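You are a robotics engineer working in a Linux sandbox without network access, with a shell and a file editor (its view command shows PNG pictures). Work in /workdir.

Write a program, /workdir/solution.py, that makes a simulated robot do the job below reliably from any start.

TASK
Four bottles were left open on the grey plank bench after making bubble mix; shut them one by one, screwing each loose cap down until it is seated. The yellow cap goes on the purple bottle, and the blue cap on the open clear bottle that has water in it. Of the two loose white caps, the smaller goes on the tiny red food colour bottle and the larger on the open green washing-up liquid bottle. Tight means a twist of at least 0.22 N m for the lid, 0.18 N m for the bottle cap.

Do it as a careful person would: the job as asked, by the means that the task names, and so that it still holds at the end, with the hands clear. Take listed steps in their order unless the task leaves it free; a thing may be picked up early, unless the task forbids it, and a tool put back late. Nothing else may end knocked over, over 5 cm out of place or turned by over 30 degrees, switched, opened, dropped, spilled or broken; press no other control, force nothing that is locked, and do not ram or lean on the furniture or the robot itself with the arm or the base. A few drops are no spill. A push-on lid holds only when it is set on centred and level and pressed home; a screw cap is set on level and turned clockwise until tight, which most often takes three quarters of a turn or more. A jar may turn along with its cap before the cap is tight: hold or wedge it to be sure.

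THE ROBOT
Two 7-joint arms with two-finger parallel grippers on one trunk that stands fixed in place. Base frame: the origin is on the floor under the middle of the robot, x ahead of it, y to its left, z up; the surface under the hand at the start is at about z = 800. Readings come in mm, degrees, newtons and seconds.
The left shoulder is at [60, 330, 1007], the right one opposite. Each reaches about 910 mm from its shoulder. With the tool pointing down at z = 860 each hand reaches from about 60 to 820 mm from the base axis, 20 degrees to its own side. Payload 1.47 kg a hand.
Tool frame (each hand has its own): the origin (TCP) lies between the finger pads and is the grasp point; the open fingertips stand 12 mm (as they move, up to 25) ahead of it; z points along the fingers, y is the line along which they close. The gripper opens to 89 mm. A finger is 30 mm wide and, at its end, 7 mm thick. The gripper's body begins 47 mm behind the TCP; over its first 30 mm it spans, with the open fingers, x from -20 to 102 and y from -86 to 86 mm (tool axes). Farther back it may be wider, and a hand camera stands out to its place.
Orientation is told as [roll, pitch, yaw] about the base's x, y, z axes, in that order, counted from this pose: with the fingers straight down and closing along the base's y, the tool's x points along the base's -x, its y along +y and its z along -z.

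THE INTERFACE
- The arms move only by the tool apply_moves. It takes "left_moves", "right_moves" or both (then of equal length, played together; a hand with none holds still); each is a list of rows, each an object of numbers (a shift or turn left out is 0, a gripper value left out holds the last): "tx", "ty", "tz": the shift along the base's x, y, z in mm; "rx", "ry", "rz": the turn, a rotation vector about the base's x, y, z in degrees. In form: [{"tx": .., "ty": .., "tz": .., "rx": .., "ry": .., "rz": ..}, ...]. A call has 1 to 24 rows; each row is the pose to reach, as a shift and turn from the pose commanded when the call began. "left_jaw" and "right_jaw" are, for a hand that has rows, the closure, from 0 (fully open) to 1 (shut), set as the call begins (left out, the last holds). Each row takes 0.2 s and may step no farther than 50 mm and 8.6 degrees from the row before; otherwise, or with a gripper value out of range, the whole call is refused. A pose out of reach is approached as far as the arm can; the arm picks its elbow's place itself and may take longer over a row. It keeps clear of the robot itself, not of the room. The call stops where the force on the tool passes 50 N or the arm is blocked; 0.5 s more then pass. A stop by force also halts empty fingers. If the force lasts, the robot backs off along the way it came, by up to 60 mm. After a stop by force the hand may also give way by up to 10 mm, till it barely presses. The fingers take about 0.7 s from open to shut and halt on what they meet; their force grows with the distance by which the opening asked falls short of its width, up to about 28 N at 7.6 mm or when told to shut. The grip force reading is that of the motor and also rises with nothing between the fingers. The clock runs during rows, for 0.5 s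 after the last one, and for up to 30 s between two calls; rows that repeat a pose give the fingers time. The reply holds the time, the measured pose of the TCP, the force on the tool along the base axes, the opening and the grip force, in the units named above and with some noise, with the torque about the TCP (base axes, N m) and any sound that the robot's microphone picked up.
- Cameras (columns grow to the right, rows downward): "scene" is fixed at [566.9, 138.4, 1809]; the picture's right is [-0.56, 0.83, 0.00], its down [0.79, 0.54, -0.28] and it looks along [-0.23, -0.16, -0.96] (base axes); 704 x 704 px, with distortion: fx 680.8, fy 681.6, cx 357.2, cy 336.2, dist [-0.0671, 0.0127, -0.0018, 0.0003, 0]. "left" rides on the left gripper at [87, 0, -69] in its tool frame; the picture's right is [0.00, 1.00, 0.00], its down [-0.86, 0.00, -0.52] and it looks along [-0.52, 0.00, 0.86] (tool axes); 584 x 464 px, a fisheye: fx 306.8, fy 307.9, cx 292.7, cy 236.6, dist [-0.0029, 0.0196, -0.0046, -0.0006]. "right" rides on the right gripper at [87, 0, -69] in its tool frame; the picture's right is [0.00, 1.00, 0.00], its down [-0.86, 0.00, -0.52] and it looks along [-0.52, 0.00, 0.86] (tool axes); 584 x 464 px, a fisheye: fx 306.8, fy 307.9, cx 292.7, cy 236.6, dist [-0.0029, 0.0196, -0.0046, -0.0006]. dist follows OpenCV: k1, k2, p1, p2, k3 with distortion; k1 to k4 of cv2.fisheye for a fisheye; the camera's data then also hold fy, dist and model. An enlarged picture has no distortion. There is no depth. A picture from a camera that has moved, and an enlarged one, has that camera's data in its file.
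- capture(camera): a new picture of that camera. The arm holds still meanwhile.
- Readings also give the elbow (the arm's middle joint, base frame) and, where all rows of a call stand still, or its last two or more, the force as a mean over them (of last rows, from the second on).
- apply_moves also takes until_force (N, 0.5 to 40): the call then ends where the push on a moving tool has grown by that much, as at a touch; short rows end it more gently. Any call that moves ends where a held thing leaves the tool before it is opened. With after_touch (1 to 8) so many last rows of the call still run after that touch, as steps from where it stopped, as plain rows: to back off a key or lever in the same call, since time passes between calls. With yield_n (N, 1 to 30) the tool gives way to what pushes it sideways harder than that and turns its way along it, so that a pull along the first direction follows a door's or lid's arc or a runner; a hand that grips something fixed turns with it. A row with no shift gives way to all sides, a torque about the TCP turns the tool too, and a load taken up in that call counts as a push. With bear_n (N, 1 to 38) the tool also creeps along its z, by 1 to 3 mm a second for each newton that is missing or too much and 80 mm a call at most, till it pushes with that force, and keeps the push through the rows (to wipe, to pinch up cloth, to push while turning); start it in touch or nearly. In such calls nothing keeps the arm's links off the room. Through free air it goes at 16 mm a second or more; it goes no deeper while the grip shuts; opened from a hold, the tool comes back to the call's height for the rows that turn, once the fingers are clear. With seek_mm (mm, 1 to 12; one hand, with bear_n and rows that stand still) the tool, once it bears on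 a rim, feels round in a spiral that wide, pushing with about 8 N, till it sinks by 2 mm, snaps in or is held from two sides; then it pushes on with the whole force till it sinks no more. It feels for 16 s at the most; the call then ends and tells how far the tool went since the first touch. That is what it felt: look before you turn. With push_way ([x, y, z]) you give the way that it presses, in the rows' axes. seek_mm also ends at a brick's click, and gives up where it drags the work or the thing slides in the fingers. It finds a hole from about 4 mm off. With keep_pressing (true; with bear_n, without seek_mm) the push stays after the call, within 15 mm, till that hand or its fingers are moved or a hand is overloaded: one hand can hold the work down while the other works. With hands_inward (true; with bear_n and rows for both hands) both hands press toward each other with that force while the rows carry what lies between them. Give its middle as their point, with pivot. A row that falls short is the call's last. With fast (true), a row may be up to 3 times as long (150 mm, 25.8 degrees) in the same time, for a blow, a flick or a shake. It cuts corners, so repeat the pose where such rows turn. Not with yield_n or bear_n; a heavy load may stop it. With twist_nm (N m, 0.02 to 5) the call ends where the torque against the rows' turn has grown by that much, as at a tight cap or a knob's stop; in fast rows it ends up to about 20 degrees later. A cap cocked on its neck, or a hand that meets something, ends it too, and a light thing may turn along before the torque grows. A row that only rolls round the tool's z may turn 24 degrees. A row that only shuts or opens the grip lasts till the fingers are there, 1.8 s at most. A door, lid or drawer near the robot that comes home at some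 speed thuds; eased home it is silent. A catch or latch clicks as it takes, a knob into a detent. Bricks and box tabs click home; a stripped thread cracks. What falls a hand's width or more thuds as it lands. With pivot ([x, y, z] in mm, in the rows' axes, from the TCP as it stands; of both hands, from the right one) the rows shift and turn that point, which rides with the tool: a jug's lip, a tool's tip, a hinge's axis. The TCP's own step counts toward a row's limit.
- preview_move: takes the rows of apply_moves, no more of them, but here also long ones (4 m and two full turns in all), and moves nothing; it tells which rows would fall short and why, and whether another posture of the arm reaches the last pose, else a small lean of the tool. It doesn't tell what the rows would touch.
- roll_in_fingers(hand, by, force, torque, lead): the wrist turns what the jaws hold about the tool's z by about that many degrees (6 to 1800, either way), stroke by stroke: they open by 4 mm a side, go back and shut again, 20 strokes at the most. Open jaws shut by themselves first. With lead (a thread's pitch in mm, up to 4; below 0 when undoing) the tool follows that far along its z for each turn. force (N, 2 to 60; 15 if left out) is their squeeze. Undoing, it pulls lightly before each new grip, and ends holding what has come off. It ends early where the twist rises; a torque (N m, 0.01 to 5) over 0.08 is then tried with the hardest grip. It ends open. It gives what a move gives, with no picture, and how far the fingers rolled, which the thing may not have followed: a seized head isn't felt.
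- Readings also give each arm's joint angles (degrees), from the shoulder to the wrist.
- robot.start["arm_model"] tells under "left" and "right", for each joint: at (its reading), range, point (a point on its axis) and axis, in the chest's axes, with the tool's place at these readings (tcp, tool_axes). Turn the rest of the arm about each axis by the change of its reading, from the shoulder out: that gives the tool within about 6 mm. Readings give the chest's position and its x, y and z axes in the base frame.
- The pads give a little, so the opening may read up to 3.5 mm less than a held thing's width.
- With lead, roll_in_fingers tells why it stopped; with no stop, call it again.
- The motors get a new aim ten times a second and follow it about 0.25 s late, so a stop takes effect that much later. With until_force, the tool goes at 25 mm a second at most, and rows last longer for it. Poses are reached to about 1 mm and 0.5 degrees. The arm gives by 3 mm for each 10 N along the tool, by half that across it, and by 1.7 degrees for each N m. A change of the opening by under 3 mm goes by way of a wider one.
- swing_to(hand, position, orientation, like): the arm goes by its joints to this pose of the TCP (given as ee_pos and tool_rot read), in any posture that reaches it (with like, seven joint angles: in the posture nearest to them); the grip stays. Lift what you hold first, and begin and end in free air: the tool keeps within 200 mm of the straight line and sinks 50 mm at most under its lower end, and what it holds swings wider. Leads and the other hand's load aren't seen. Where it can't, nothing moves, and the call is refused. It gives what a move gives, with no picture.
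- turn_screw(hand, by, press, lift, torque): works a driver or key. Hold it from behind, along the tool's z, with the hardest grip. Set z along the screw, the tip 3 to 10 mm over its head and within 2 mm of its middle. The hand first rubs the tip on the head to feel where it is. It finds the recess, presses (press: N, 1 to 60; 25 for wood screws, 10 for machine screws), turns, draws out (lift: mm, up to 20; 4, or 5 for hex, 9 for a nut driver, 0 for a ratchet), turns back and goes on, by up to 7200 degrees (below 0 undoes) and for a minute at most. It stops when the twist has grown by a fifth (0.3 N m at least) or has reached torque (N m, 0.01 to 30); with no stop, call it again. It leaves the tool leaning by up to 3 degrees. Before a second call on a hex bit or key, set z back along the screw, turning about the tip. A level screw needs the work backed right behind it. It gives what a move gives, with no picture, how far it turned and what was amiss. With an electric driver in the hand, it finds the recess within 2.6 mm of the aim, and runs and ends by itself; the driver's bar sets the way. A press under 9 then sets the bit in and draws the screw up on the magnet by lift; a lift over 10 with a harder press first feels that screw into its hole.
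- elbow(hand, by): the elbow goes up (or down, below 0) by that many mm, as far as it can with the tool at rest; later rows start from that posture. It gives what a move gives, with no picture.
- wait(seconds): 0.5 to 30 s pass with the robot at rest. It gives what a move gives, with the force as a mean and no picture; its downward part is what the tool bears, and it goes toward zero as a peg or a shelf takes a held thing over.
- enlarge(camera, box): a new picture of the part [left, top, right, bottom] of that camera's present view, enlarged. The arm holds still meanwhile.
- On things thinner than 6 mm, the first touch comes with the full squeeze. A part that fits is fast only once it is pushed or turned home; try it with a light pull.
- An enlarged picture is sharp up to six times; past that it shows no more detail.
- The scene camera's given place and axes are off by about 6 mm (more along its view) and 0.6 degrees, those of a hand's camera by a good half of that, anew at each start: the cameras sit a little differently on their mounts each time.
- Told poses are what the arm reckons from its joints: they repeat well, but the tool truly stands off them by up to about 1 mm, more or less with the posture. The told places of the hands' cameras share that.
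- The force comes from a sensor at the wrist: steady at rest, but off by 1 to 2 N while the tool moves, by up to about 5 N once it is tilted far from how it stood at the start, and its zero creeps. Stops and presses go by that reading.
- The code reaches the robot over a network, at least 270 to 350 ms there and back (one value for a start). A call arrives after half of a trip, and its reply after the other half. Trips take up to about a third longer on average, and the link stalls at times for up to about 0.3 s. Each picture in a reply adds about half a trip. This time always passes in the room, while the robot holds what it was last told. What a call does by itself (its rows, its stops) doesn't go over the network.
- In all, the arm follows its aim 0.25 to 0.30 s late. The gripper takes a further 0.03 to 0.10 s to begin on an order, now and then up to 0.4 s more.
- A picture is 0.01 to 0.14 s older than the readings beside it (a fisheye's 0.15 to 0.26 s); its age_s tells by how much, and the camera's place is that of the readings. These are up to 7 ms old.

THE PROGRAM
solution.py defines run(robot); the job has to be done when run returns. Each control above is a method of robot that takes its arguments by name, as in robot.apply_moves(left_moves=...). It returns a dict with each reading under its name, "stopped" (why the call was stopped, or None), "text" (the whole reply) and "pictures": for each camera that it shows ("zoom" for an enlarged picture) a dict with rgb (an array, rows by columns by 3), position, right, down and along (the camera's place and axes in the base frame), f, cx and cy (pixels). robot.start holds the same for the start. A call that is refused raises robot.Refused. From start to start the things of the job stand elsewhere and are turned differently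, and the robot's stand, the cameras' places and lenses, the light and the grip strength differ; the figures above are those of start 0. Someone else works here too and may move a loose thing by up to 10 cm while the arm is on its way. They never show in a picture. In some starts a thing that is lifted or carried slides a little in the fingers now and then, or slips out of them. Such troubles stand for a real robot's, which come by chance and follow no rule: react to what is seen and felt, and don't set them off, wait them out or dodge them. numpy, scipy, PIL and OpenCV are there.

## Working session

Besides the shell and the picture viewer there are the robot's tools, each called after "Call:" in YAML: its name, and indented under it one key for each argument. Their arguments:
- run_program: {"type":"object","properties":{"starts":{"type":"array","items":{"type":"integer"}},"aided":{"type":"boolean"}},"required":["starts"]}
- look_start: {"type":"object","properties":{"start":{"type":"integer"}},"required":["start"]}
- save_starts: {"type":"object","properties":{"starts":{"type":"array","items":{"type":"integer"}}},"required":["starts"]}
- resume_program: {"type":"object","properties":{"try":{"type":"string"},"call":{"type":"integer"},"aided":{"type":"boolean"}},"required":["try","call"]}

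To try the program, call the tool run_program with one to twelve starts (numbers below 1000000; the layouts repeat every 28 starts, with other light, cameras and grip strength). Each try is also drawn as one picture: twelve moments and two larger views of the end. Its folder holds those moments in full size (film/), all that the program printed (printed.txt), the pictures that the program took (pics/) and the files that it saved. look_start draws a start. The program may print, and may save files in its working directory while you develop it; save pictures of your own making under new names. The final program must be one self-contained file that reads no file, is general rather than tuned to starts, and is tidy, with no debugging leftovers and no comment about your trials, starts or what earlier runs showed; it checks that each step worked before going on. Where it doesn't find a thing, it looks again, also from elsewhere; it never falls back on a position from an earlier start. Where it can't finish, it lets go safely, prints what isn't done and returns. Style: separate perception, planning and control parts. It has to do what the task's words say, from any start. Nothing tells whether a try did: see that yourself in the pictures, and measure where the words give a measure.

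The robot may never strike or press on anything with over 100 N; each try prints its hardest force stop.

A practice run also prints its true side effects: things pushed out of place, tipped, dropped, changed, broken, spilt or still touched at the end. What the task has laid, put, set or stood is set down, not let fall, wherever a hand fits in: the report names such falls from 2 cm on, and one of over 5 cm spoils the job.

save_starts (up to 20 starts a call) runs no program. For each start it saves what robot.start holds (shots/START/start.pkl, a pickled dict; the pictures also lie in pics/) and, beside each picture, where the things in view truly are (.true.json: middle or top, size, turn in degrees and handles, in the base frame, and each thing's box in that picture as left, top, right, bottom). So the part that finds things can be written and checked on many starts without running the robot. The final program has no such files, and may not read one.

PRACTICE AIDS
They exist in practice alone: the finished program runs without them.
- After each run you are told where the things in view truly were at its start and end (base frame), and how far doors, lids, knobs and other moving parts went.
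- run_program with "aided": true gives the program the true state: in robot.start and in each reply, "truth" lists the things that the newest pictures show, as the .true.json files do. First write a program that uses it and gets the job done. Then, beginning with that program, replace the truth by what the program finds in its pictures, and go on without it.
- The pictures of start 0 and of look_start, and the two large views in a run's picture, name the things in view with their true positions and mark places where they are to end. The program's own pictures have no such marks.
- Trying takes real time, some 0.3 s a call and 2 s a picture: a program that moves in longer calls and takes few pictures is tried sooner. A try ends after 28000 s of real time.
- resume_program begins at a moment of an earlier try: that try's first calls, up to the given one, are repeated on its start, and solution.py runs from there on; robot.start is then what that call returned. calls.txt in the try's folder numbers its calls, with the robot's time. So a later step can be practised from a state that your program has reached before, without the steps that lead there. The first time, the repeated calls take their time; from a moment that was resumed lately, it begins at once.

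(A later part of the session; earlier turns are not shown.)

```bash
cd /workdir && cat src/a_common.py src/b_perception.py
```

```text
"""Screw four loose caps onto their bottles with two arms.

One hand takes a bottle from the side and holds it (drawing it nearer if the other hand cannot
reach it); the other brings the cap from above and turns it, stroke by stroke, until the wrist
feels that it is tight.  Lengths are in mm, angles in degrees, all in the base frame.
"""
from collections import Counter
from contextlib import suppress
from dataclasses import dataclass, replace
from itertools import islice

import cv2
import numpy as np
from scipy.ndimage import map_coordinates
from scipy.optimize import least_squares
from scipy.spatial import ConvexHull
from scipy.spatial.transform import Rotation

# ======================================================================================
# The things of the job
# ======================================================================================

BENCH = 800.0
SEATED_RISE = 3.5         # the top of a tight cap stands this far above the mouth
LOOSE_RISE = 6.0          # and that of a cap that is only set on, this far
SIDES = ("left", "right")
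UP = np.array([0.0, 0.0, 1.0])


@dataclass(frozen=True)
class Cap:
    name: str
    colour: str
    radius: float
    height: float

    @property
    def top(self):
        return BENCH + self.height


@dataclass(frozen=True)
class Bottle:
    name: str
    colour: str
    radius: float
    height: float
    shoulder: float       # height up to which the body keeps its full width
    rings: tuple          # depth below the mouth and radius of the round edges of its neck
    patch: tuple          # depth, inner and outer radius of the ring that shows its colour
    cap: Cap
    tight: float          # twist at which its cap is tight, N m
    squeeze: float        # opening that is asked of the holding hand: soft bottles take no full grip

    @property
    def top(self):
        return BENCH + self.height


BOTTLES = (
    Bottle("purple bottle", "purple", 27.0, 133.0, 95.0, ((0, 13.3), (0, 14.5), (16.5, 17.7)), (38, 20, 25),
           Cap("yellow cap", "yellow", 18.0, 16.0), 0.22, 48.5),
    Bottle("clear bottle", "clear", 31.5, 184.0, 135.0,
           ((0, 11.0), (0, 11.9), (12.6, 13.2), (12.6, 14.0), (15.5, 14.1), (17, 15.3)), (14, 12.5, 15),
           Cap("blue cap", "blue", 15.0, 14.0), 0.18, 56.0),
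    Bottle("red bottle", "red", 15.0, 73.0, 46.0, ((0, 7.6), (0, 8.8), (15.5, 12.0)), (26, 11.5, 14),
           Cap("small white cap", "white", 12.0, 16.0), 0.22, 0.0),
    Bottle("green bottle", "green", 28.0, 163.0, 122.0, ((0, 11.6), (0, 12.8), (16.5, 15.8)), (38, 19, 25),
           Cap("large white cap", "white", 16.0, 16.0), 0.22, 50.5),
)
CAPS = tuple(bottle.cap for bottle in BOTTLES)


class Setback(Exception):
    """A step did not work out; the bottle can be tried again from a fresh look."""


def at(xy, z):
    return np.array([xy[0], xy[1], z], float)


def direction(heading):
    return np.array([np.cos(np.radians(heading)), np.sin(np.radians(heading)), 0.0])


def heading_of(vector):
    return float(np.degrees(np.arctan2(vector[1], vector[0])))


def wrap(angle):
    return (angle + 180.0) % 360.0 - 180.0


def tool_axes(heading, dip=90.0):
    """Tool axes (columns) with level jaws and the fingers `dip` below the horizontal.

    The fingers point along `heading`; with the fingers straight down, the camera stands out that way.
    """
    ahead, c, s = direction(heading), np.cos(np.radians(dip)), np.sin(np.radians(dip))
    x, z = s * ahead + c * UP, c * ahead - s * UP
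    return np.column_stack([x, np.cross(z, x), z])


def other(side):
    return SIDES[1 - SIDES.index(side)]


# ======================================================================================
# Perception: finding round things in pictures, and learning how the cameras sit
# ======================================================================================

BENCH_AREA = (np.array([590.0, 0.0]), np.array([330.0, 560.0]))      # middle and half size of a search
NUDGE = 115.0             # someone else may move a thing about this far

# Range of hue (degrees), range of saturation, least brightness.
COLOURS = {
    "purple": ((240, 295), (0.25, 1.0), 0.12),
    "clear": ((195, 250), (0.08, 0.47), 0.2),
    "red": ((335, 375), (0.4, 1.0), 0.1),
    "green": ((62, 135), (0.15, 0.7), 0.18),
    "yellow": ((36, 68), (0.35, 1.0), 0.25),
    "blue": ((182, 228), (0.3, 1.0), 0.3),
    "white": ((-180, 540), (-1.0, 0.3), 0.3),
}
# A pale face also has to stand out from what surrounds it: weights of red, green and blue, and by how much.
PALE = {"white": ((0.33, 0.33, 0.33), 0.4), "clear": ((-1.0, 0.0, 1.0), 0.1)}
SURROUND = 11.0
CLEAR_EDGES = 0.47        # the score from which the edges of a cap count as seen
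WHOLE, NEAR_HALF, FAR_HALF = 0, 1, -1


@dataclass(frozen=True)
class Looks:
    """What shows of a thing from above."""
    circles: tuple        # height and radius of its round edges, and which part of them shows
    patch: tuple          # height, inner and outer radius and colour of a plain face
    least: float          # the score from which it counts as seen
    cap: Cap = None       # the cap, if that is what shows
    on_edge: bool = False

    @property
    def top(self):
        return self.circles[0][0]


def cap_looks(cap, top, least=0.72):
    outline = (top - 0.7, cap.radius - 0.25, FAR_HALF), (top - cap.height, cap.radius - 0.25, NEAR_HALF)
    return Looks(outline, (top, 0.0, cap.radius - 3.0, cap.colour), least, cap)


def looks_of(thing, rise=None):
    """How a thing looks; `rise` tells how far the cap on a bottle stands above its mouth."""
    if isinstance(thing, Cap):
        return cap_looks(thing, thing.top)
    if rise is not None:
        return cap_looks(thing.cap, thing.top + rise, 0.55)
    circles = tuple((thing.top - depth, radius, WHOLE) for depth, radius in thing.rings)
    body = (thing.top - thing.patch[0], *thing.patch[1:], thing.colour)
    return Looks(circles, body, 0.38 if thing.colour == "clear" else 0.5)


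def remounted(position, axes, offset):
    """A camera's pose, moved by a shift and a turn along its own axes."""
    return position + axes @ offset[:3], axes @ Rotation.from_rotvec(offset[3:], degrees=True).as_matrix()


class Picture:
    def __init__(self, camera, data, mounts):
        self.camera, self.data, self.mounts = camera, data, mounts
        self.told = np.array(data["position"]), np.column_stack([data[k] for k in ("right", "down", "along")])
        self.size = np.array(data["rgb"].shape[1::-1])

    @property
    def pose(self):
        return remounted(*self.told, self.mounts[self.camera])

    def pixels(self, points):
        position, axes = self.pose
        x, y, z = np.moveaxis((points - position) @ axes, -1, 0)
        model, k = self.data.get("model"), self.data.get("dist")
        if model == "fisheye":
            r = np.hypot(x, y) + 1e-9
            angle = np.arctan2(r, z)
            bent = angle * np.polyval([*k[::-1], 1.0], angle ** 2) / r
            u, v = x * bent, y * bent
        else:
            u, v = x / np.maximum(z, 1e-3), y / np.maximum(z, 1e-3)
            if model:
                r2 = np.minimum(u * u + v * v, 2.0)
                gain = np.polyval([k[4], k[1], k[0], 1.0], r2)
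                u, v = (u * gain + 2 * k[2] * u * v + k[3] * (r2 + 2 * u * u),
                        v * gain + 2 * k[3] * u * v + k[2] * (r2 + 2 * v * v))
        f = self.data["f"]
        return np.stack([f * u + self.data["cx"], self.data.get("fy", f) * v + self.data["cy"]], -1) - 0.5

    def shows(self, point, border=0.0):
        pixel = self.pixels(point)
        return bool((pixel > border).all() and (pixel < self.size - border).all())

    def fineness(self, point):
        """Pixels to a millimetre at this point."""
        return self.data["f"] / np.linalg.norm(point - self.pose[0])

    def plan_view(self, middle, cells, scale, z):
        """The level plane at height z as seen from above: rows run along x, columns along y."""
        x, y = (m + np.arange(-n, n + 1) / scale for m, n in zip(middle, cells))
        pixels = self.pixels(np.dstack(np.broadcast_arrays(x[:, None], y[None], z))).astype(np.float32)
        excess = self.fineness(at(middle, z)) / scale
        image = self.data["rgb"].astype(np.float32) / 255.0
        if excess > 1.3:
            image = cv2.GaussianBlur(image, (0, 0), 0.4 * excess)
        return cv2.remap(image, pixels[..., 0], pixels[..., 1], cv2.INTER_LINEAR)


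def edge_directions(view):
    """For each pixel, twice the angle of its colour edge as a complex number, short where there is none."""
    dx, dy = np.gradient(cv2.GaussianBlur(np.log(view + 0.08), (0, 0), 1.0), axis=(0, 1))
    return ((dx + 1j * dy) ** 2).sum(2) / ((dx * dx + dy * dy).sum(2) + 0.03 ** 2)


def offsets(reach):
    steps = np.arange(-int(reach) - 3, int(reach) + 4)
    return steps[:, None] + 1j * steps[None]


def roundness(edges, radius, facing):
    """How well the edges around each pixel run along a circle: 1 for a clean one, 0 for straight stripes.

    With a direction in `facing` (a complex number), only that half of the circle counts.
    """
    around = offsets(radius)
    weight = np.exp(-0.5 * ((np.abs(around) - radius) / 0.8) ** 2) * ((around * np.conj(facing)).real >= 0)
    kernel = weight / weight.sum() * np.exp(2j * np.angle(around))
    return cv2.filter2D(edges.real, -1, kernel.real) + cv2.filter2D(edges.imag, -1, kernel.imag)


def ring_mean(values, inner, outer):
    distance = np.abs(offsets(outer))
    ring = ((distance >= inner) & (distance <= outer)).astype(np.float32)
    return cv2.filter2D(values.astype(np.float32), -1, ring / ring.sum())


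def colour_match(view, scale, inner, outer, colour):
    """How well a ring around each pixel shows this colour, from 0 to 1."""
    (first, last), (palest, fullest), darkest = COLOURS[colour]
    hue, saturation, brightness = cv2.split(cv2.cvtColor(view, cv2.COLOR_RGB2HSV))
    fits = ((hue - first) % 360 < last - first) & (saturation > palest) & (saturation <= fullest)
    match = np.clip(ring_mean(fits & (brightness > darkest), inner * scale, outer * scale) / 0.55, 0.0, 1.0)
    if colour in PALE:
        weights, enough = PALE[colour]
        tone = np.log(view + 0.08) @ np.array(weights, np.float32)
        around = ring_mean(tone, (outer + 4.0) * scale, (outer + SURROUND) * scale)
        if inner:
            around = np.maximum(around, ring_mean(tone, 0.0, (inner - 3.0) * scale))
        match *= np.clip((ring_mean(tone, inner * scale, outer * scale) - around) / enough, 0.0, 1.0)
    return match


def likeness(picture, looks, middle, half, scale):
    """A map of how much the picture looks like the thing standing at each place."""
    widest = max([circle[1] for circle in looks.circles] + [looks.patch[2] + SURROUND])
    border = int(widest * scale) + 6
    cells = np.ceil(np.broadcast_to(half, 2) * scale).astype(int) + border
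    facing, circles = complex(*(picture.pose[0][:2] - middle)), looks.circles
    if abs(facing) < 1.5 * np.max(half):
        facing, circles = 0j, [circle for circle in circles if circle[2] != NEAR_HALF]
    z, inner, outer, colour = looks.patch
    view = picture.plan_view(middle, cells, scale, z)
    score = colour_match(view, scale, inner, outer, colour)
    if circles:
        edges = {z: edge_directions(picture.plan_view(middle, cells, scale, z)) for z in {c[0] for c in circles}}
        score *= np.mean([roundness(edges[z], radius * scale, part * facing) for z, radius, part in circles], 0)
    else:
        alone = 1.0 - colour_match(view, scale, outer + 7.0, outer + SURROUND, colour)
        score = cv2.GaussianBlur(score * alone, (0, 0), 3.0 * scale)
    return score[border:-border, border:-border]


def peaks(picture, looks, middle, half, scale, count=1):
    """The best places (score, xy) for a thing within a box."""
    score = likeness(picture, looks, middle, half, scale)
    found = []
    for _ in range(count):
        row, column = np.add(np.unravel_index(score[1:-1, 1:-1].argmax(), np.subtract(score.shape, 2)), 1)
        cell = np.array([row, column], float)
        for axis, (a, b, c) in enumerate((score[row - 1:row + 2, column], score[row, column - 1:column + 2])):
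            cell[axis] += np.clip(0.5 * (a - c) / min(a - 2 * b + c, -1e-9), -0.5, 0.5)
        found.append((float(score[row, column]), middle + (cell - np.array(score.shape) // 2) / scale))
        cv2.circle(score, (int(column), int(row)), int(25 * scale), -1.0, -1)
    return found


def find_near(picture, looks, xy, within):
    """The best place (score, xy) for a thing that is expected near xy."""
    scale = float(np.clip(1.5 * picture.fineness(at(xy, looks.top)), 1.2, 5.0))
    if within * scale > 130:
        xy, within = peaks(picture, looks, xy, within, max(1.2, 130 / within))[0][1], 4.0
    return peaks(picture, looks, xy, within, scale)[0]


def outlines(cap, centres, axes, eye):
    """Rows of points along the edges of a cap that a camera sees, one for each pose (middle and axis)."""
    along = ((eye - centres) * axes).sum(1, keepdims=True)
    toward = eye - centres - along * axes
    distance = np.linalg.norm(toward, axis=1, keepdims=True) + 1e-6
    toward, near = toward / distance, np.where(along < 0.0, -axes, axes)
    graze = np.arccos(np.minimum(cap.radius / distance, 1.0))
    # round the near face, along one side, back over the far rim, and along the other side
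    corners = [1, -1, 1, 1, -1, -1], [0, 1, 1, 1, 1, 1], [1, 1, 1, -1, -1, 1]
    sides, rounds, ends = (np.interp(np.arange(61), [0, 20, 36, 40, 56, 60], values) for values in corners)
    angle, height = graze * sides + 2 * np.pi * rounds, ends * (cap.height / 2 - 0.3)
    out = np.cos(angle)[..., None] * toward[:, None] + np.sin(angle)[..., None] * np.cross(near, toward)[:, None]
    return centres[:, None] + (cap.radius - 0.25) * out + height[:, None] * near[:, None]


def edge_scores(picture, lines, scale):
    """How well the picture's edges, taken at `scale` pixels to a millimetre, run along each row of points."""
    zoom, pixels = scale / picture.fineness(lines[0, 0]), picture.pixels(lines)
    first = np.clip(pixels.min((0, 1)) - 6.0 / zoom, 0, picture.size - 4).astype(int)
    last = np.clip(pixels.max((0, 1)) + 6.0 / zoom, first + 4, picture.size).astype(int)
    part = picture.data["rgb"][first[1]:last[1], first[0]:last[0]].astype(np.float32) / 255.0
    part = cv2.resize(part, None, fx=zoom, fy=zoom, interpolation=cv2.INTER_AREA if zoom < 1.0 else cv2.INTER_LINEAR)
    pixels = (pixels - first + 0.5) * zoom - 0.5
    column, row = np.moveaxis((pixels[:, 1:] + pixels[:, :-1]) / 2, -1, 0)
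    seen = map_coordinates(edge_directions(part), [row, column], order=1)
    run = np.diff(pixels[..., 1] + 1j * pixels[..., 0])
    return -(seen * np.exp(-2j * np.angle(run)) * np.abs(run)).real.sum(1) / np.abs(run).sum(1)


def best_pose(picture, cap, centres, axes, scale=3.0):
    """Of many poses of a cap, the one (score, middle, axis) whose outline the picture shows best."""
    centres, axes = (poses.reshape(-1, 3) for poses in np.broadcast_arrays(centres, axes))
    scale = min(scale, 2.0 * picture.fineness(centres[0]))
    scores = edge_scores(picture, outlines(cap, centres, axes, picture.pose[0]), scale)
    best = scores.argmax()
    return float(scores[best]), centres[best], axes[best]


def fit_level(picture, cap, middle, within):
    """The best pose of a level cap near a point."""
    middle = best_pose(picture, cap, grid(middle, within, 0.7), UP, 2.0)[1]
    return best_pose(picture, cap, grid(middle, 0.9, 0.1), UP)


def fit_on_edge(picture, cap, xy, within):
    """The best pose of a cap that stands on its edge on the bench, near xy."""
    middle, heading = at(xy, BENCH + cap.radius), 0.0
    for half, step, turns, scale in ((within, 1.2, np.arange(0, 180, 10), 1.3), (2.0, 0.4, np.arange(-10, 11, 2), 3.0)):
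        axes = np.array([direction(heading + turn) for turn in turns])
        score, middle, axis = best_pose(picture, cap, grid(middle, half, step)[:, None], axes, scale)
        heading = heading_of(axis)
    return score, middle, axis


def is_hollow(picture, cap, middle):
    """Whether a level cap shows its inside: then its rim is brighter than what lies just within."""
    ring = np.array([direction(heading) for heading in range(0, 360, 12)])
    radii = cap.radius - np.array([0.4, 0.7, 1.0, 1.3, 2.8, 3.2, 3.6])
    column, row = np.moveaxis(picture.pixels(middle + cap.height / 2 * UP + radii[:, None, None] * ring), -1, 0)
    tone = np.log(map_coordinates(picture.data["rgb"].mean(2), [row, column], order=1) + 20.0)
    return np.median(tone[:4].max(0) - tone[4:].mean(0)) > 0.14


def grid(middle, half, step):
    """Level places round a point."""
    steps = np.arange(-half, half + step / 2, step)
    return middle + np.stack(np.broadcast_arrays(steps[:, None], steps[None], 0.0), -1).reshape(-1, 3)


class Sighting:
    """A point on a thing's axis as one picture shows it, and which way the thing's top faces."""

    def __init__(self, picture, score, point, facing=UP):
        position, axes = picture.pose
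        self.camera, self.told, self.mounts = picture.camera, picture.told, picture.mounts
        self.ray, self.z, self.score, self.facing = (point - position) @ axes, point[2], score, facing

    @property
    def xy(self):
        position, axes = remounted(*self.told, self.mounts[self.camera])
        ray = axes @ self.ray
        return (position + ray * (self.z - position[2]) / ray[2])[:2]


class Rig:
    """How the cameras really sit, learnt from things that were seen from several places."""

    CAMERAS = ("scene", *SIDES)
    DOUBT = np.array([[6, 6, 12, 0.6, 0.6, 0.6], [3, 3, 3, 0.35, 0.35, 0.35], [3, 3, 3, 0.35, 0.35, 0.35]])

    def __init__(self):
        self.mounts = {camera: np.zeros(6) for camera in self.CAMERAS}
        self.groups = []

    def learn(self, groups):
        """Take in groups of sightings, each of one thing that stood still, and fit the mounts anew."""
        self.groups += [group for group in groups if len(group) > 1]
        seen = [(number, sighting) for number, group in enumerate(self.groups) for sighting in group]
        if not seen:
            return
        owner, camera = np.array([(number, self.CAMERAS.index(s.camera)) for number, s in seen]).T
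        origins, axes, rays, heights = map(np.array, zip(*[(*s.told, s.ray, s.z) for _, s in seen]))
        scatter = np.clip(np.linalg.norm(rays, axis=1), 150.0, 400.0) / 1000.0

        def misfit(values, slack):
            mounts, places = values[:18].reshape(3, 6), values[18:].reshape(-1, 2)
            start = origins + np.einsum("nij,nj->ni", axes, mounts[camera, :3])
            way = np.einsum("nij,nj->ni", axes, Rotation.from_rotvec(mounts[camera, 3:], degrees=True).apply(rays))
            hits = start + way * ((heights - start[:, 2]) / way[:, 2])[:, None]
            error = (hits[:, :2] - places[owner]) / (scatter[:, None] + slack)
            size = (error ** 2).sum(1, keepdims=True) / 4.0 + 1e-9
            return np.concatenate([(error * np.sqrt(np.log1p(size) / size)).ravel(), (mounts / self.DOUBT).ravel()])

        values = np.concatenate([*self.mounts.values(), *[np.median([s.xy for s in g], 0) for g in self.groups]])
        for slack in (5.0, 1.0, 0.0):
            values = least_squares(misfit, values, args=(slack,), max_nfev=30).x
        self.mounts.update(zip(self.CAMERAS, values[:18].reshape(3, 6)))


class Eyes:
    """Takes pictures and finds things in them."""

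    def __init__(self, link):
        self.link, self.rig = link, Rig()

    def picture(self, camera, box=None):
        return Picture(camera, self.link.picture(camera, box), self.rig.mounts)

    def close_up(self, wide, point, reach=45.0):
        half = np.clip(reach * wide.fineness(point), wide.size.max() / 12, wide.size.min() / 2 - 1)
        middle = np.clip(wide.pixels(point), half, wide.size - half)
        return self.picture(wide.camera, [*(middle - half), *(middle + half)])

    @staticmethod
    def spot(picture, looks, xy, within):
        """The thing's sighting if the picture shows it near xy, else None."""
        if not picture.shows(at(xy, looks.top)):
            return None
        score, xy = find_near(picture, looks, xy, within)
        return Sighting(picture, score, at(xy, looks.top)) if score > looks.least else None

    def measure(self, picture, looks, xy, within):
        """As spot, for a thing that is known to be there.  A cap goes by its edges alone: its top may glare."""
        if looks.cap is None:
            return self.spot(picture, looks, xy, within)
        if looks.on_edge:
            fit = fit_on_edge(picture, looks.cap, xy, within)
        else:
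            fit = fit_level(picture, looks.cap, at(xy, looks.top - looks.cap.height / 2), within)
        return Sighting(picture, *fit) if fit[0] > CLEAR_EDGES else None

    def confirms(self, wide, looks, xy):
        """Whether a thing is still at its place; an enlarged picture settles a doubt."""
        lenient = replace(looks, least=0.75 * looks.least)
        return bool(self.measure(wide, looks, xy, 4.0)
                    or self.measure(self.close_up(wide, at(xy, looks.top)), lenient, xy, 5.0))

    def search(self, wide, looks, middle, half):
        """Go through the likeliest places in a box, and make sure of each in an enlarged picture."""
        for score, xy in peaks(wide, looks, middle, half, 1.0, 3):
            if score > 0.6 * looks.least and wide.shows(at(xy, looks.top)):
                sighting = self.spot(self.close_up(wide, at(xy, looks.top)), looks, xy, 6.0)
                if sighting:
                    return sighting
        return None

    def search_cap(self, wide, cap, middle, half, taken):
        """Find a cap on the bench, whichever way up it lies, but not at a place that is taken."""
        upright = looks_of(cap)
        for looks, count in ((upright, 3), (replace(upright, circles=()), 8)):
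            for score, xy in peaks(wide, looks, middle, half, 1.0, count):
                if score < 0.4 or not wide.shows(at(xy, cap.top)) or any(np.linalg.norm(xy - t) < 22.0 for t in taken):
                    continue
                close = self.close_up(wide, at(xy, cap.top))
                fits = fit_level(close, cap, at(xy, BENCH + cap.height / 2), 10.0), fit_on_edge(close, cap, xy, 10.0)
                score, centre, facing = max(fits, key=lambda fit: fit[0])
                if score > 0.75:
                    return Sighting(close, score, centre, -UP if facing[2] and is_hollow(close, cap, centre) else facing)
        return None
```

```bash
cd /workdir && cat src/c_planning.py
```

```text
# ======================================================================================
# Planning: arm model, clearances, and the choice of grips
# ======================================================================================

FULL_OPENING = 89.0
TRAVEL_Z = 1045.0         # a hand pointing down clears every bottle at this height
SWING_Z = 1110.0          # height at which an arm changes its posture
CAP_GRIP = 13.0           # the TCP stands this far above the top of a gripped cap
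LOOK_RISE = 82.0          # from this far above a mouth, the hand's camera sees it past the held cap
CARRY_LIFT = 10.0         # a bottle is carried this far above the bench
TWIST_LIMIT = 150.0       # a hand pointing down turns this far from facing away from its shoulder
MARGIN = 8.0              # least clearance that a plan keeps
TIPPING = (120.0, 30.0)   # the dip of the fingers before and after they tip a cap over


def beads(start, end, radius):
    """Spheres (x, y, z, r) that fill a capsule."""
    start, end = np.asarray(start, float), np.asarray(end, float)
    count = int(np.ceil(np.linalg.norm(end - start) / radius)) + 1
    return np.column_stack([np.linspace(start, end, count), np.full(count, radius)])


def fingertip(opening):
    """How far the fingertips stand ahead of the TCP."""
    return float(np.interp(opening, [30, 60, 89], [25, 21, 12]))


def hand_shape(opening):
    """The hand as spheres in the tool frame."""
    pad, tip = opening / 2, fingertip(opening)
    knuckle_y, knuckle_z = np.interp(opening, [30, 60, 89], [58, 69, 78]), tip - 75
    parts = [beads([0, -29, -70], [0, 29, -70], 23), beads([8, -29, -70], [8, 29, -70], 23),
             beads([2, -22, -105], [2, 22, -105], 31), beads([0, -9, -135], [0, 9, -135], 37),
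             beads([0, 0, -150], [0, 0, -225], 39), beads([0, -44, -163], [0, 44, -163], 12),
             beads([91, -9, -83], [91, 9, -83], 17), beads([80, 0, -95], [38, 0, -119], 8)]
    for y in (-1, 1):
        parts += [beads([x, y * (pad + 4), tip - 4], [x, y * (pad + 4), tip - 38], 5) for x in (-10, 10)]
        parts += [beads([0, y * (pad + 7), tip - 14], [0, y * (pad + 10), tip - 46], 8),
                  beads([0, y * (pad + 10), tip - 46], [0, y * knuckle_y, knuckle_z], 9),
                  beads([0, y * knuckle_y, knuckle_z], [0, y * 45, -82], 9),
                  beads([-9, y * 40, -58], [17, y * 40, -58], 11),
                  beads([-47, y * 9, -90], [-47, y * 9, -109], 11)]
    return np.vstack(parts)


def placed(shape, position, axes):
    """Spheres of the tool frame, moved to one or many tool positions."""
    centres = shape[:, :3] @ axes.T + np.asarray(position, float)[..., None, :]
    radii = np.broadcast_to(shape[:, 3:], centres.shape[:-1] + (1,))
    return np.concatenate([centres, radii], -1)


def gap_between(a, b):
    """Least gap between two sets of spheres."""
    a, b = a.reshape(-1, 4), b.reshape(-1, 4)
    distance = np.linalg.norm(a[:, None, :3] - b[None, :, :3], axis=2)
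    return float((distance - a[:, None, 3] - b[None, :, 3]).min())


def columns_of(thing, xy):
    """A thing as upright cylinders (x, y, radius, top)."""
    if isinstance(thing, Cap):
        return [(*xy, thing.radius, thing.top)]
    neck = thing.cap.radius
    return [(*xy, thing.radius, BENCH + thing.shoulder),
            (*xy, (thing.radius + neck) / 2 + 2, thing.top - 21.0),
            (*xy, neck, thing.top + LOOSE_RISE)]


def overhead_z(thing):
    """The height from which a hand comes down on a thing."""
    return max(TRAVEL_Z, thing.top + LOOK_RISE)


def crowding(xy, places):
    """What it costs to stand a bottle so near to other things that hands lack room."""
    return sum(1.5 * max(0.0, 130.0 - np.linalg.norm(xy - place)) for place in places.values())


def gap_to_columns(spheres, columns):
    """Least gap from each set of spheres (last two axes) to the cylinders."""
    if not len(columns):
        return np.full(spheres.shape[:-2], np.inf)
    s = spheres[..., None, :]
    out = np.hypot(s[..., 0] - columns[:, 0], s[..., 1] - columns[:, 1]) - columns[:, 2]
    over = s[..., 2] - columns[:, 3]
    distance = np.hypot(np.maximum(out, 0), np.maximum(over, 0)) + np.minimum(np.maximum(out, over), 0)
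    return (distance - s[..., 3]).min((-1, -2))


def line(start, end, step=15.0):
    start, end = np.asarray(start, float), np.asarray(end, float)
    return np.linspace(start, end, int(np.ceil(np.linalg.norm(end - start) / step)) + 1)


def waypoints(stops, step):
    return np.vstack([stops[:1]] + [line(a, b, step)[1:] for a, b in zip(stops, stops[1:])])


def in_sight(eye, point, radius, spheres, columns):
    """Whether nothing stands between a camera and a round face."""
    path = line(point, eye, 12.0)
    cone = np.column_stack([path, np.linspace(radius, 0.0, len(path))])[1:-4]
    return gap_between(cone, spheres) > 0 and gap_to_columns(cone, columns) > 0


def next_probe(misses):
    """The likeliest offset of a neck from its measured place, given those at which a cap met its rim."""
    places = grid(np.zeros(3), 4.0, 0.1)[:, :2]
    odds = np.exp(-0.5 * (np.linalg.norm(places, axis=1) / 1.1) ** 2)
    for miss in misses:
        odds *= 1.0 - 0.85 * np.exp(-(np.linalg.norm(places - miss, axis=1) / 0.85) ** 4)
    return places[odds.argmax()]


def tipping_pose(cap, on_edge, middle, heading, dip):
    """The tool's place and axes in a grip that tips a cap over without the fingers' corners meeting the bench."""
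    aside, height = (7.5, cap.radius) if on_edge else (0.0, cap.height / 2)
    past_middle = min(2.0, (height - 1.5 - (15.0 + aside) / 2) / np.sin(np.radians(TIPPING[0])))
    axes = tool_axes(heading, dip)
    return middle + axes @ [aside, 0.0, past_middle - fingertip(2 * cap.radius)], axes


class Arm:
    """Kinematics of one arm, from the robot's own model."""

    def __init__(self, start, side):
        model, chest = start["arm_model"][side], np.array(start["chest axes"]).T
        origin = np.array(start["chest position"])
        self.home = np.array(model["at"])
        self.limits = np.array(model["range"]) + [8.0, -8.0]
        self.points = np.array(model["point"]) @ chest.T + origin
        self.axes = np.array(model["axis"]) @ chest.T
        self.axes /= np.linalg.norm(self.axes, axis=1, keepdims=True)
        self.tcp = chest @ np.array(model["tcp"]) + origin
        self.tool = chest @ np.array(model["tool_axes"]).T
        self.shoulder = self.points[0]
        self.sense = np.sign(self.axes[0, 2])

    def forward(self, joints):
        """Tool positions and axes, joint points and joint axes for rows of joint angles."""
        turn, shift = np.tile(np.eye(3), (len(joints), 1, 1)), np.zeros((len(joints), 3))
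        points, axes = [], []
        for point, axis, angle in zip(self.points, self.axes, (joints - self.home).T):
            points.append(turn @ point + shift)
            axes.append(turn @ axis)
            turn = turn @ Rotation.from_rotvec(np.radians(angle)[:, None] * axis).as_matrix()
            shift = points[-1] - turn @ point
        return turn @ self.tcp + shift, turn @ self.tool, np.stack(points, 1), np.stack(axes, 1)

    def inverse(self, positions, axes, seeds):
        """Elbow-up joint angles for rows of tool poses, and which of them were reached."""
        count = max(len(np.atleast_2d(positions)), len(np.atleast_2d(seeds)))
        joints = np.array(np.broadcast_to(seeds, (count, 7)), float)
        joints[:, 2] = 0.0
        free, lever = [0, 1, 3, 4, 5, 6], 200.0
        for _ in range(30):
            tcp, tool, points, spins = self.forward(joints)
            turn = Rotation.from_matrix(axes @ tool.transpose(0, 2, 1)).as_rotvec()
            error = np.hstack([positions - tcp, lever * turn])
            reached = np.linalg.norm(error, axis=1) < 0.5
            if reached.all():
                break
            jacobian = np.concatenate([np.cross(spins, tcp[:, None] - points), lever * spins], 2)[:, free]
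            normal = jacobian @ jacobian.transpose(0, 2, 1) + 100.0 * np.eye(6)
            step = np.degrees(np.linalg.solve(normal, jacobian @ error[..., None])[..., 0])
            joints[:, free] += step / np.maximum(1.0, np.abs(step).max(1, keepdims=True) / 25.0)
            joints = np.clip(joints, *self.limits.T)
        return joints, reached & (joints[:, 3] > 42.0)

    def bearing(self, xy):
        return heading_of(np.asarray(xy)[:2] - self.shoulder[:2])

    def pointing_down(self, position, heading):
        """Joint angles with the wrist in its plain posture, or None out of reach."""
        bearing = self.bearing(position)
        twist = wrap(heading - bearing)
        seed = [self.sense * bearing, 15, 0, 95, 0, 70, -self.sense * twist]
        joints, reached = self.inverse(position, tool_axes(heading), seed)
        return joints[0] if reached[0] and abs(twist) <= TWIST_LIMIT else None

    def from_the_side(self, position, axes):
        """The postures that reach a pose with the tool nearly level."""
        swivel = self.sense * self.bearing(position - 250.0 * axes[:, 2])
        seeds = [[swivel, 30, 0, 95, roll, 60, spin] for roll in (-120, 120) for spin in (-100, 0, 100)]
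        joints, reached = self.inverse(position, axes, seeds)
        found = joints[reached & (joints[:, 5] > 20.0)]
        return found[np.unique(np.sign(found[:, 4]), return_index=True)[1]]

    def links(self, joints):
        """The arm from its shoulder to its wrist as spheres, for rows of joint angles."""
        tcp, tool, points, _ = self.forward(np.atleast_2d(joints))
        stops = [points[:, 1], points[:, 3], points[:, 5], tcp - 255.0 * tool[:, :, 2]]
        parts = []
        for start, end, radii in zip(stops, stops[1:], ([65] * 6, [65] * 3 + [58] * 5, [58, 52, 46])):
            share = np.linspace(0, 1, len(radii))[:, None]
            centres = start[:, None] * (1 - share) + end[:, None] * share
            parts.append(np.dstack([centres, np.broadcast_to(radii, centres.shape[:2])]))
        return np.concatenate(parts, 1)


@dataclass
class SideGrip:
    """How a hand takes a bottle from the side."""
    bottle: Bottle
    heading: float

    def __post_init__(self):
        small = self.bottle.shoulder < 60.0
        self.axes = tool_axes(self.heading, 16.5 if small else 15.0)
        self.depth = 14.0 if small else 8.0
        self.height = BENCH + (36.0 if small else 46.0)
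        self.opening = min(FULL_OPENING, 2 * self.bottle.radius + 26.0)
        hand = placed(hand_shape(2 * self.bottle.radius), self.position([0.0, 0.0]), self.axes)
        self.load = np.vstack([hand, [0.0, 0.0, BENCH, self.bottle.radius + 3.0]])

    def position(self, xy):
        return at(xy, self.height) - self.depth * self.axes[:, 2]

    def stand_off(self, xy):
        """Where the open hand waits, with its fingertips short of the bottle."""
        back = self.bottle.radius + fingertip(self.opening) - self.depth + 8.0
        return self.position(xy) - back * self.axes[:, 2]

    def overhead(self, xy):
        return at(self.stand_off(xy), SWING_Z)

    def loaded(self, xy):
        """The hand, and last the foot of the bottle in it, as spheres."""
        return self.load + [xy[0], xy[1], 0.0, 0.0]

    def way_in(self, xy, step):
        return waypoints([self.overhead(xy), self.stand_off(xy), self.position(xy)], step)

    def swept(self, xy):
        """The room that the open hand takes up on its way in, as spheres."""
        return placed(hand_shape(self.opening), self.way_in(xy, 15.0), self.axes).reshape(-1, 4)


@dataclass
class Descent:
    """How a hand pointing down gets its fingers round a cap."""
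    side: str
    opening: float
    heading: float            # the roomiest heading
    stroke: tuple             # first and last heading of the widest clockwise turn that is free
    room: np.ndarray          # what the hand sweeps on its way down, as spheres


@dataclass
class SetPlan:
    """How one hand takes a cap from the bench and sets it on its bottle."""
    pick: Descent
    seat: Descent
    room: np.ndarray


@dataclass
class TipPlan:
    """How one hand takes an overturned cap to a roomy spot and tips it over there."""
    pick: Descent
    spot: np.ndarray
    heading: float
    room: np.ndarray


@dataclass
class HoldPlan:
    """How a hand takes a bottle from the side, and where it carries it."""
    holder: str
    grip: SideGrip
    route: list               # places of the bottle, from where it stands to where it is wanted
    posture: np.ndarray       # joint angles above the stand-off place
    joints: np.ndarray        # joint angles at the end of the route
    body: np.ndarray          # the holding arm and hand there, as spheres
    sequel: object = None     # the plan for what happens there

    @property
    def room(self):
        carried = map(self.grip.loaded, waypoints(self.route, 40.0))
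        return np.vstack([self.grip.swept(self.route[0]), *carried, self.body, self.sequel.room])


class Planner:
    """Chooses grips and places that keep both arms clear of everything on the bench."""

    def __init__(self, start):
        self.arms = {side: Arm(start, side) for side in SIDES}
        self.known = np.zeros((0, 2))
        self.front = None
        self.bounds = np.zeros((0, 3))
        self.fence = []
        self.failures = []        # hand, thing and heading of the tries that went wrong
        self.overturned = {}      # the caps that do not lie upright, and which way their top faces

    def rest(self, side):
        """A place beside the work where a hand hides nothing from the scene camera."""
        shoulder = self.arms[side].shoulder
        return np.array([shoulder[0] + 290.0, shoulder[1] * 1.45, SWING_Z])

    def waiting_place(self, side):
        """Where a hand waits with a cap: beside the work, but over the bench."""
        return np.array([self.front + 70.0, self.rest(side)[1], TRAVEL_Z])

    def learn(self, places):
        """Take the bench as clear among and beside the things of the job, and fence off what lies behind."""
        self.known = np.vstack([self.known, *places.values()])
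        self.front = self.front or float(np.median(np.sort(self.known[:, 0])[:len(CAPS)]))
        behind = self.known[self.known[:, 0] > self.front]
        hull = ConvexHull(np.vstack([behind, [[self.front, -1100.0], [self.front, 1100.0], [self.front + 50.0, 0.0]]]))
        posts = [xy + 115.0 * bound[:2] for ends, bound in zip(hull.points[hull.simplices], hull.equations)
                 if bound[0] > 0 for xy in line(*ends, 70.0)]
        self.fence = [(*xy, 40.0, BENCH + 170.0) for xy in posts
                      if abs(xy[1]) < 750.0 and np.linalg.norm(self.known - xy, axis=1).min() > 185.0]
        flanks = [[0.0, sign, -(sign * self.known[:, 1]).max() - 80.0] for sign in (-1.0, 1.0)]
        self.bounds = np.vstack([hull.equations, flanks])

    def obstacles(self, places, without=()):
        columns = [c for thing, xy in places.items() if thing not in without for c in columns_of(thing, xy)]
< truncated lines 321-331 >
....0)
                   for who, what, tried in self.failures if (who, what) == (side, thing))

    # ---- from above --------------------------------------------------------------------

    def descent(self, side, thing, xy, columns, holder=None):
        """How a hand gets at a cap on the bench or at the top of a bottle, or None."""
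        cap, top = (thing, thing.top) if thing in CAPS else (thing.cap, thing.top + LOOSE_RISE)
        arm, opening = self.arms[side], 2 * cap.radius + 14.0
        low, high, bearing = at(xy, top + CAP_GRIP - 3.0), at(xy, overhead_z(thing)), arm.bearing(xy)
        postures = [arm.pointing_down(position, bearing) for position in (low, high)]
        if any(joints is None for joints in postures):
            return None
        links = arm.links(np.array(postures))
        if gap_to_columns(links, columns).min() < MARGIN or (holder and gap_between(links, holder.body) < 3 * MARGIN):
            return None
        twists = np.arange(TWIST_LIMIT, -TWIST_LIMIT - 1, -10.0)
        if self.on_edge(thing):
            twists = wrap(heading_of(self.overturned[thing]) - bearing + np.array([0.0, 180.0]))
        shape, widest, run = hand_shape(opening), [], []
        for twist in twists[np.abs(twists) <= TWIST_LIMIT]:
            heading = bearing + twist
            hand = placed(shape, line(low, high, 25.0), tool_axes(heading))
            gap = gap_to_columns(hand, columns).min()
            if holder:
                gap = min(gap, gap_between(hand[0], holder.body) + MARGIN / 2,
                          gap_between(hand[0], holder.body[holder.body[:, 3] > 40.0]) - MARGIN)
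            merit = min(gap, 30.0) - 0.02 * abs(twist) - 15.0 * self.distrust(side, thing, heading)
            run = run + [(merit, heading, hand)] if gap > MARGIN else []
            widest = max(widest, run, key=len)
        if not widest:
            return None
        spare = max(0, len(widest) - 18)
        stroke = widest[spare // 2][1], widest[spare // 2 - spare - 1][1]
        _, heading, hand = max(widest, key=lambda option: option[0])
        return Descent(side, opening, heading, stroke, hand.reshape(-1, 4))

    def pick(self, side, cap, places):
        return self.descent(side, cap, places[cap], self.obstacles(places, without=(cap,)))

    def setting(self, bottle, places):
        """How one hand can put the cap on the bottle where it stands, or None."""
        xy, columns = places[bottle], self.obstacles(places, without=(bottle, bottle.cap))
        for side in self.nearest_first(xy):
            seat = self.descent(side, bottle, xy, columns)
            pick = seat and self.pick(side, bottle.cap, places)
            if pick:
                return SetPlan(pick, seat, np.vstack([pick.room, seat.room]))
        return None

    def climb(self, pick, bottle, places, start):
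        """Where a hand with a cap gets to its travelling height: as far along its way as it has room to."""
        shape, columns = hand_shape(2 * bottle.cap.radius), self.obstacles(places, without=(bottle.cap,))
        for share in (0.8, 0.6, 0.4, 0.2, 0.0):
            corner = at(start[:2] + share * (places[bottle] - start[:2]), overhead_z(bottle))
            hand = placed(shape, line(start, corner), tool_axes(pick.heading))
            within_twist = abs(pick.heading - self.arms[pick.side].bearing(corner)) <= TWIST_LIMIT + 5.0
            if within_twist and gap_to_columns(hand, columns).min() > 2.5 * MARGIN:
                break
        return corner

    def spots(self, side, cap, places, near):
        """The free places at which this hand can put a cap down, with how, the nearest to `near` first."""
        columns = self.obstacles(places, without=(cap,))
        spots = [np.array([self.front + back, y]) for back in (0.0, 40.0, 80.0)
                 for y in np.arange(self.known[:, 1].min() - 40.0, self.known[:, 1].max() + 41.0, 35.0)]
        for xy in sorted(spots, key=lambda xy: np.linalg.norm(xy - near)):
            if gap_to_columns(np.array([[*xy, BENCH, 40.0]]), columns) > 0:
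                descent = self.descent(side, cap, xy, columns)
                if descent:
                    yield xy, descent

    def righting(self, cap, places):
        """How to tip an overturned cap over, or None."""
        columns = self.obstacles(places, without=(cap,))
        for side in self.nearest_first(places[cap]):
            pick = self.pick(side, cap, places)
            for xy, _ in self.spots(side, cap, places, places[cap]) if pick else ():
                for twist in (90.0, -90.0, 65.0, -65.0, 115.0, -115.0):
                    heading = self.arms[side].bearing(xy) + twist
                    room = self.tipping_room(side, cap, xy, heading, columns)
                    if room is not None and not self.distrust(side, "tipping", heading):
                        return TipPlan(pick, xy, heading, np.vstack([pick.room, room]))
        return None

    def tipping_room(self, side, cap, xy, heading, columns):
        """What a hand sweeps as it comes down and tips a cap, as spheres; None if it has no room or reach."""
        middle, seed = at(xy, BENCH + cap.height / 2), self.arms[side].pointing_down(at(xy, 900.0), heading)
        poses = [(position, tool_axes(heading)) for position in line(at(xy, TRAVEL_Z), at(xy, cap.top + CAP_GRIP), 40.0)]
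        poses += [tipping_pose(cap, True, middle, heading, dip) for dip in (105.0, *np.linspace(*TIPPING, 10))]
        room = np.vstack([placed(hand_shape(2 * cap.radius + 14.0), *pose) for pose in poses])
        if seed is None or gap_to_columns(room, columns) < 1.5 * MARGIN:
            return None
        return None if self.follow(side, *map(np.array, zip(*poses)), seed, columns) is None else room

    # ---- from the side -----------------------------------------------------------------

    def tightening(self, bottle, places):
        """How to hold a bottle where the other hand can turn its cap, or None."""
        def drawback(holder, goal):
            return self.strain(other(holder), goal)

        columns = self.obstacles(places, without=(bottle,))
        for hold in islice(self.holds(bottle, places[bottle], columns, drawback), 60):
            hold.sequel = self.descent(other(hold.holder), bottle, hold.route[-1], columns, hold)
            if hold.sequel and hold.sequel.stroke[0] - hold.sequel.stroke[1] > 45.0:
                return hold
        return None

    def strain(self, side, xy):
        """What it costs a hand to work from above at a place."""
        reach = np.linalg.norm(xy - self.arms[side].shoulder[:2])
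        return 1.5 * max(0.0, reach - 610.0) if reach < 680.0 else np.inf

    def fetching(self, bottle, places):
        """How to carry a bottle to a place where it can get its cap, or None."""
        others = {thing: xy for thing, xy in places.items() if thing != bottle}
        sides = [side for side in SIDES if self.pick(side, bottle.cap, others)]

        def drawback(holder, goal):
            setting = min(self.strain(side, goal) for side in sides)
            return setting + min(self.strain(other(holder), goal), 250.0) + crowding(goal, others)

        return self.clearing(bottle, places, drawback, lambda moved: self.setting(bottle, moved)) if sides else None

    def next_step(self, bottle, places):
        """The plan for what a bottle needs next, or None if its neighbours leave no room for it."""
        if bottle.cap in places and bottle.cap in self.overturned:
            return self.righting(bottle.cap, places)
        if bottle.cap in places:
            return self.setting(bottle, places) or self.fetching(bottle, places)
        return self.tightening(bottle, places)

    def making_room(self, bottle, places):
        """How to move a neighbour aside so that the work on a bottle can go on, or None."""
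        wanted = [places[thing] for thing in (bottle, bottle.cap) if thing in places]
        neighbours = [b for b in BOTTLES if b in places and (b != bottle or b.cap in self.overturned)]
        for neighbour in sorted(neighbours, key=lambda thing: np.linalg.norm(wanted - places[thing], axis=1).min()):
            others = {thing: xy for thing, xy in places.items() if thing != neighbour}
            plan = self.next_step(bottle, others)
            if plan is None:
                continue
            room = plan.room
            room = room[room[:, 2] - room[:, 3] < neighbour.top + 50.0]

            def drawback(_, goal):
                gap = gap_to_columns(room, np.array(columns_of(neighbour, goal)))
                return 3.0 * max(0.0, 50.0 - gap) + crowding(goal, others) if gap > 3 * MARGIN else np.inf

            hold = self.clearing(neighbour, places, drawback, lambda moved: self.next_step(bottle, moved))
            if hold:
                return hold
        return None

    def clearing(self, bottle, places, drawback, sequel):
        """The cheapest move of a bottle after which `sequel` finds a plan, or None."""
        refused = []
        for hold in islice(self.moves(bottle, places, drawback), 120):
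            goal = hold.route[-1]
            if len(refused) < 8 and all(np.linalg.norm(goal - xy) > 30.0 for xy in refused):
                hold.sequel = sequel({**places, bottle: goal})
                if hold.sequel:
                    return hold
                refused.append(goal)
        return None

    def putting_back(self, bottle, places, home):
        """How to carry a bottle to where it belongs, or at least nearer to it, or None."""
        within = min(38.0, np.linalg.norm(places[bottle] - home) - 12.0)

        def drawback(_, goal):
            distance = np.linalg.norm(goal - home)
            return 8.0 * distance if distance < within else np.inf

        return next(self.moves(bottle, places, drawback), None)

    def moves(self, bottle, places, drawback):
        """Those holds after which the hand can let go at the end of the route."""
        columns = self.obstacles(places, without=(bottle,))
        for hold in self.holds(bottle, places[bottle], columns, drawback):
            grip, goal = hold.grip, hold.route[-1]
            if (gap_to_columns(grip.swept(goal), columns) > MARGIN
                    and self.follow(hold.holder, grip.way_in(goal, 40.0), grip.axes, hold.joints, columns) is not None):
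                yield hold

    def holds(self, bottle, xy, columns, drawback):
        """Ways to take a bottle and carry it, the cheapest first.

        `drawback` gives the extra cost of bringing it to a place with a hand, infinite where that is of no use.
        """
        options = []
        for grip, gap in self.grips(bottle, xy, columns):
            for route, length, room in self.routes(grip, xy, columns):
                for holder in SIDES:
                    extra = drawback(holder, route[-1])
                    if extra < np.inf:
                        slant = abs(grip.heading - self.arms[holder].bearing(xy))
                        cost = length + 40.0 * (length > 0) + 0.5 * slant + 8.0 * max(0.0, 28.0 - min(gap, room))
                        cost += extra + 200.0 * self.distrust(holder, bottle, grip.heading)
                        options.append((cost, holder, grip, route))
        return self.reachable(options, columns)

    @staticmethod
    def grips(bottle, xy, columns):
        """The side grips that the open hand has room for, each with its least gap."""
        for heading in np.arange(-96.0, 97.0, 6.0):
            grip = SideGrip(bottle, heading)
            gap = gap_to_columns(grip.swept(xy), columns)
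            if gap > MARGIN:
                yield grip, gap

    def routes(self, grip, xy, columns):
        """Free ways (stops, length, least gap) to carry a bottle without turning the hand."""
        pitch, cells = 25.0, 12
        ahead, aside = direction(grip.heading)[:2], direction(grip.heading + 90.0)[:2]
        steps = pitch * np.arange(-cells, cells + 1)
        grid = xy + steps[:, None, None] * ahead + steps[None, :, None] * aside
        allowed = (grid @ self.bounds[:, :2].T + self.bounds[:, 2]).max(2) < 20.0
        room = np.full(allowed.shape, -1.0)
        room[allowed] = [gap_to_columns(grip.loaded(place), columns) for place in grid[allowed]]
        middle = np.array([cells, cells])
        yield [xy], 0.0, np.inf
        least = min(MARGIN + 4.0, room[cells, cells])
        for goal in np.argwhere(room > 2 * MARGIN):
            for corners in ([], [[goal[0], cells]], [[cells, goal[1]]]):
                stops = np.array([middle, *corners, goal])
                lengths = np.linalg.norm(np.diff(stops, axis=0), axis=1)
                gap = room[tuple(np.rint(waypoints(stops, 0.5)).astype(int).T)].min()
                if lengths.all() and gap >= least:
                    yield list(grid[tuple(stops.T)]), pitch * lengths.sum(), gap
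                    break

    def reachable(self, options, columns):
        """Those options (cost, hand, grip, route) that the arm can follow, the cheapest first."""
        postures = {}
        for _, holder, grip, route in sorted(options, key=lambda option: option[0]):
            key = holder, grip.heading
            if key not in postures:
                postures[key] = self.postures(holder, grip, route[0], columns)
            if postures[key] is None:
                continue
            above, gripping = postures[key]
            path = np.array([grip.position(place) for place in waypoints(route, 40.0)])
            joints = self.follow(holder, path, grip.axes, gripping, columns)
            if joints is not None:
                body = np.vstack([self.arms[holder].links(joints[-1])[0], grip.loaded(route[-1])[:-1]])
                yield HoldPlan(holder, grip, route, above, joints[-1], body)

    def follow(self, side, positions, axes, seed, columns):
        """Joint angles along a path if the arm's links stay clear all the way, else None."""
        arm = self.arms[side]
        joints, reached = arm.inverse(positions, axes, seed)
        if not reached.all() or (joints[:, 5] < 15.0).any() or np.abs(np.diff(joints, axis=0)).max(initial=0) > 30:
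            return None
        links = arm.links(joints)
        above_bench = (links[..., 2] - links[..., 3]).min() - BENCH
        idle = self.arms[other(side)].shoulder
        trunk = np.array([[idle[0], idle[1], 115.0, idle[2] + 300.0], [-100.0, 0.0, 60.0, 2500.0]])
        gap = min(above_bench, gap_to_columns(links, np.vstack([columns, trunk])).min())
        return joints if gap > 2 * MARGIN else None

    def postures(self, side, grip, xy, columns):
        """Joint angles above the bottle and at the grip, or None."""
        for seed in self.arms[side].from_the_side(grip.position(xy), grip.axes):
            joints = self.follow(side, grip.way_in(xy, 40.0), grip.axes, seed, columns)
            if joints is not None:
                return joints[0], joints[-1]
        return None
```

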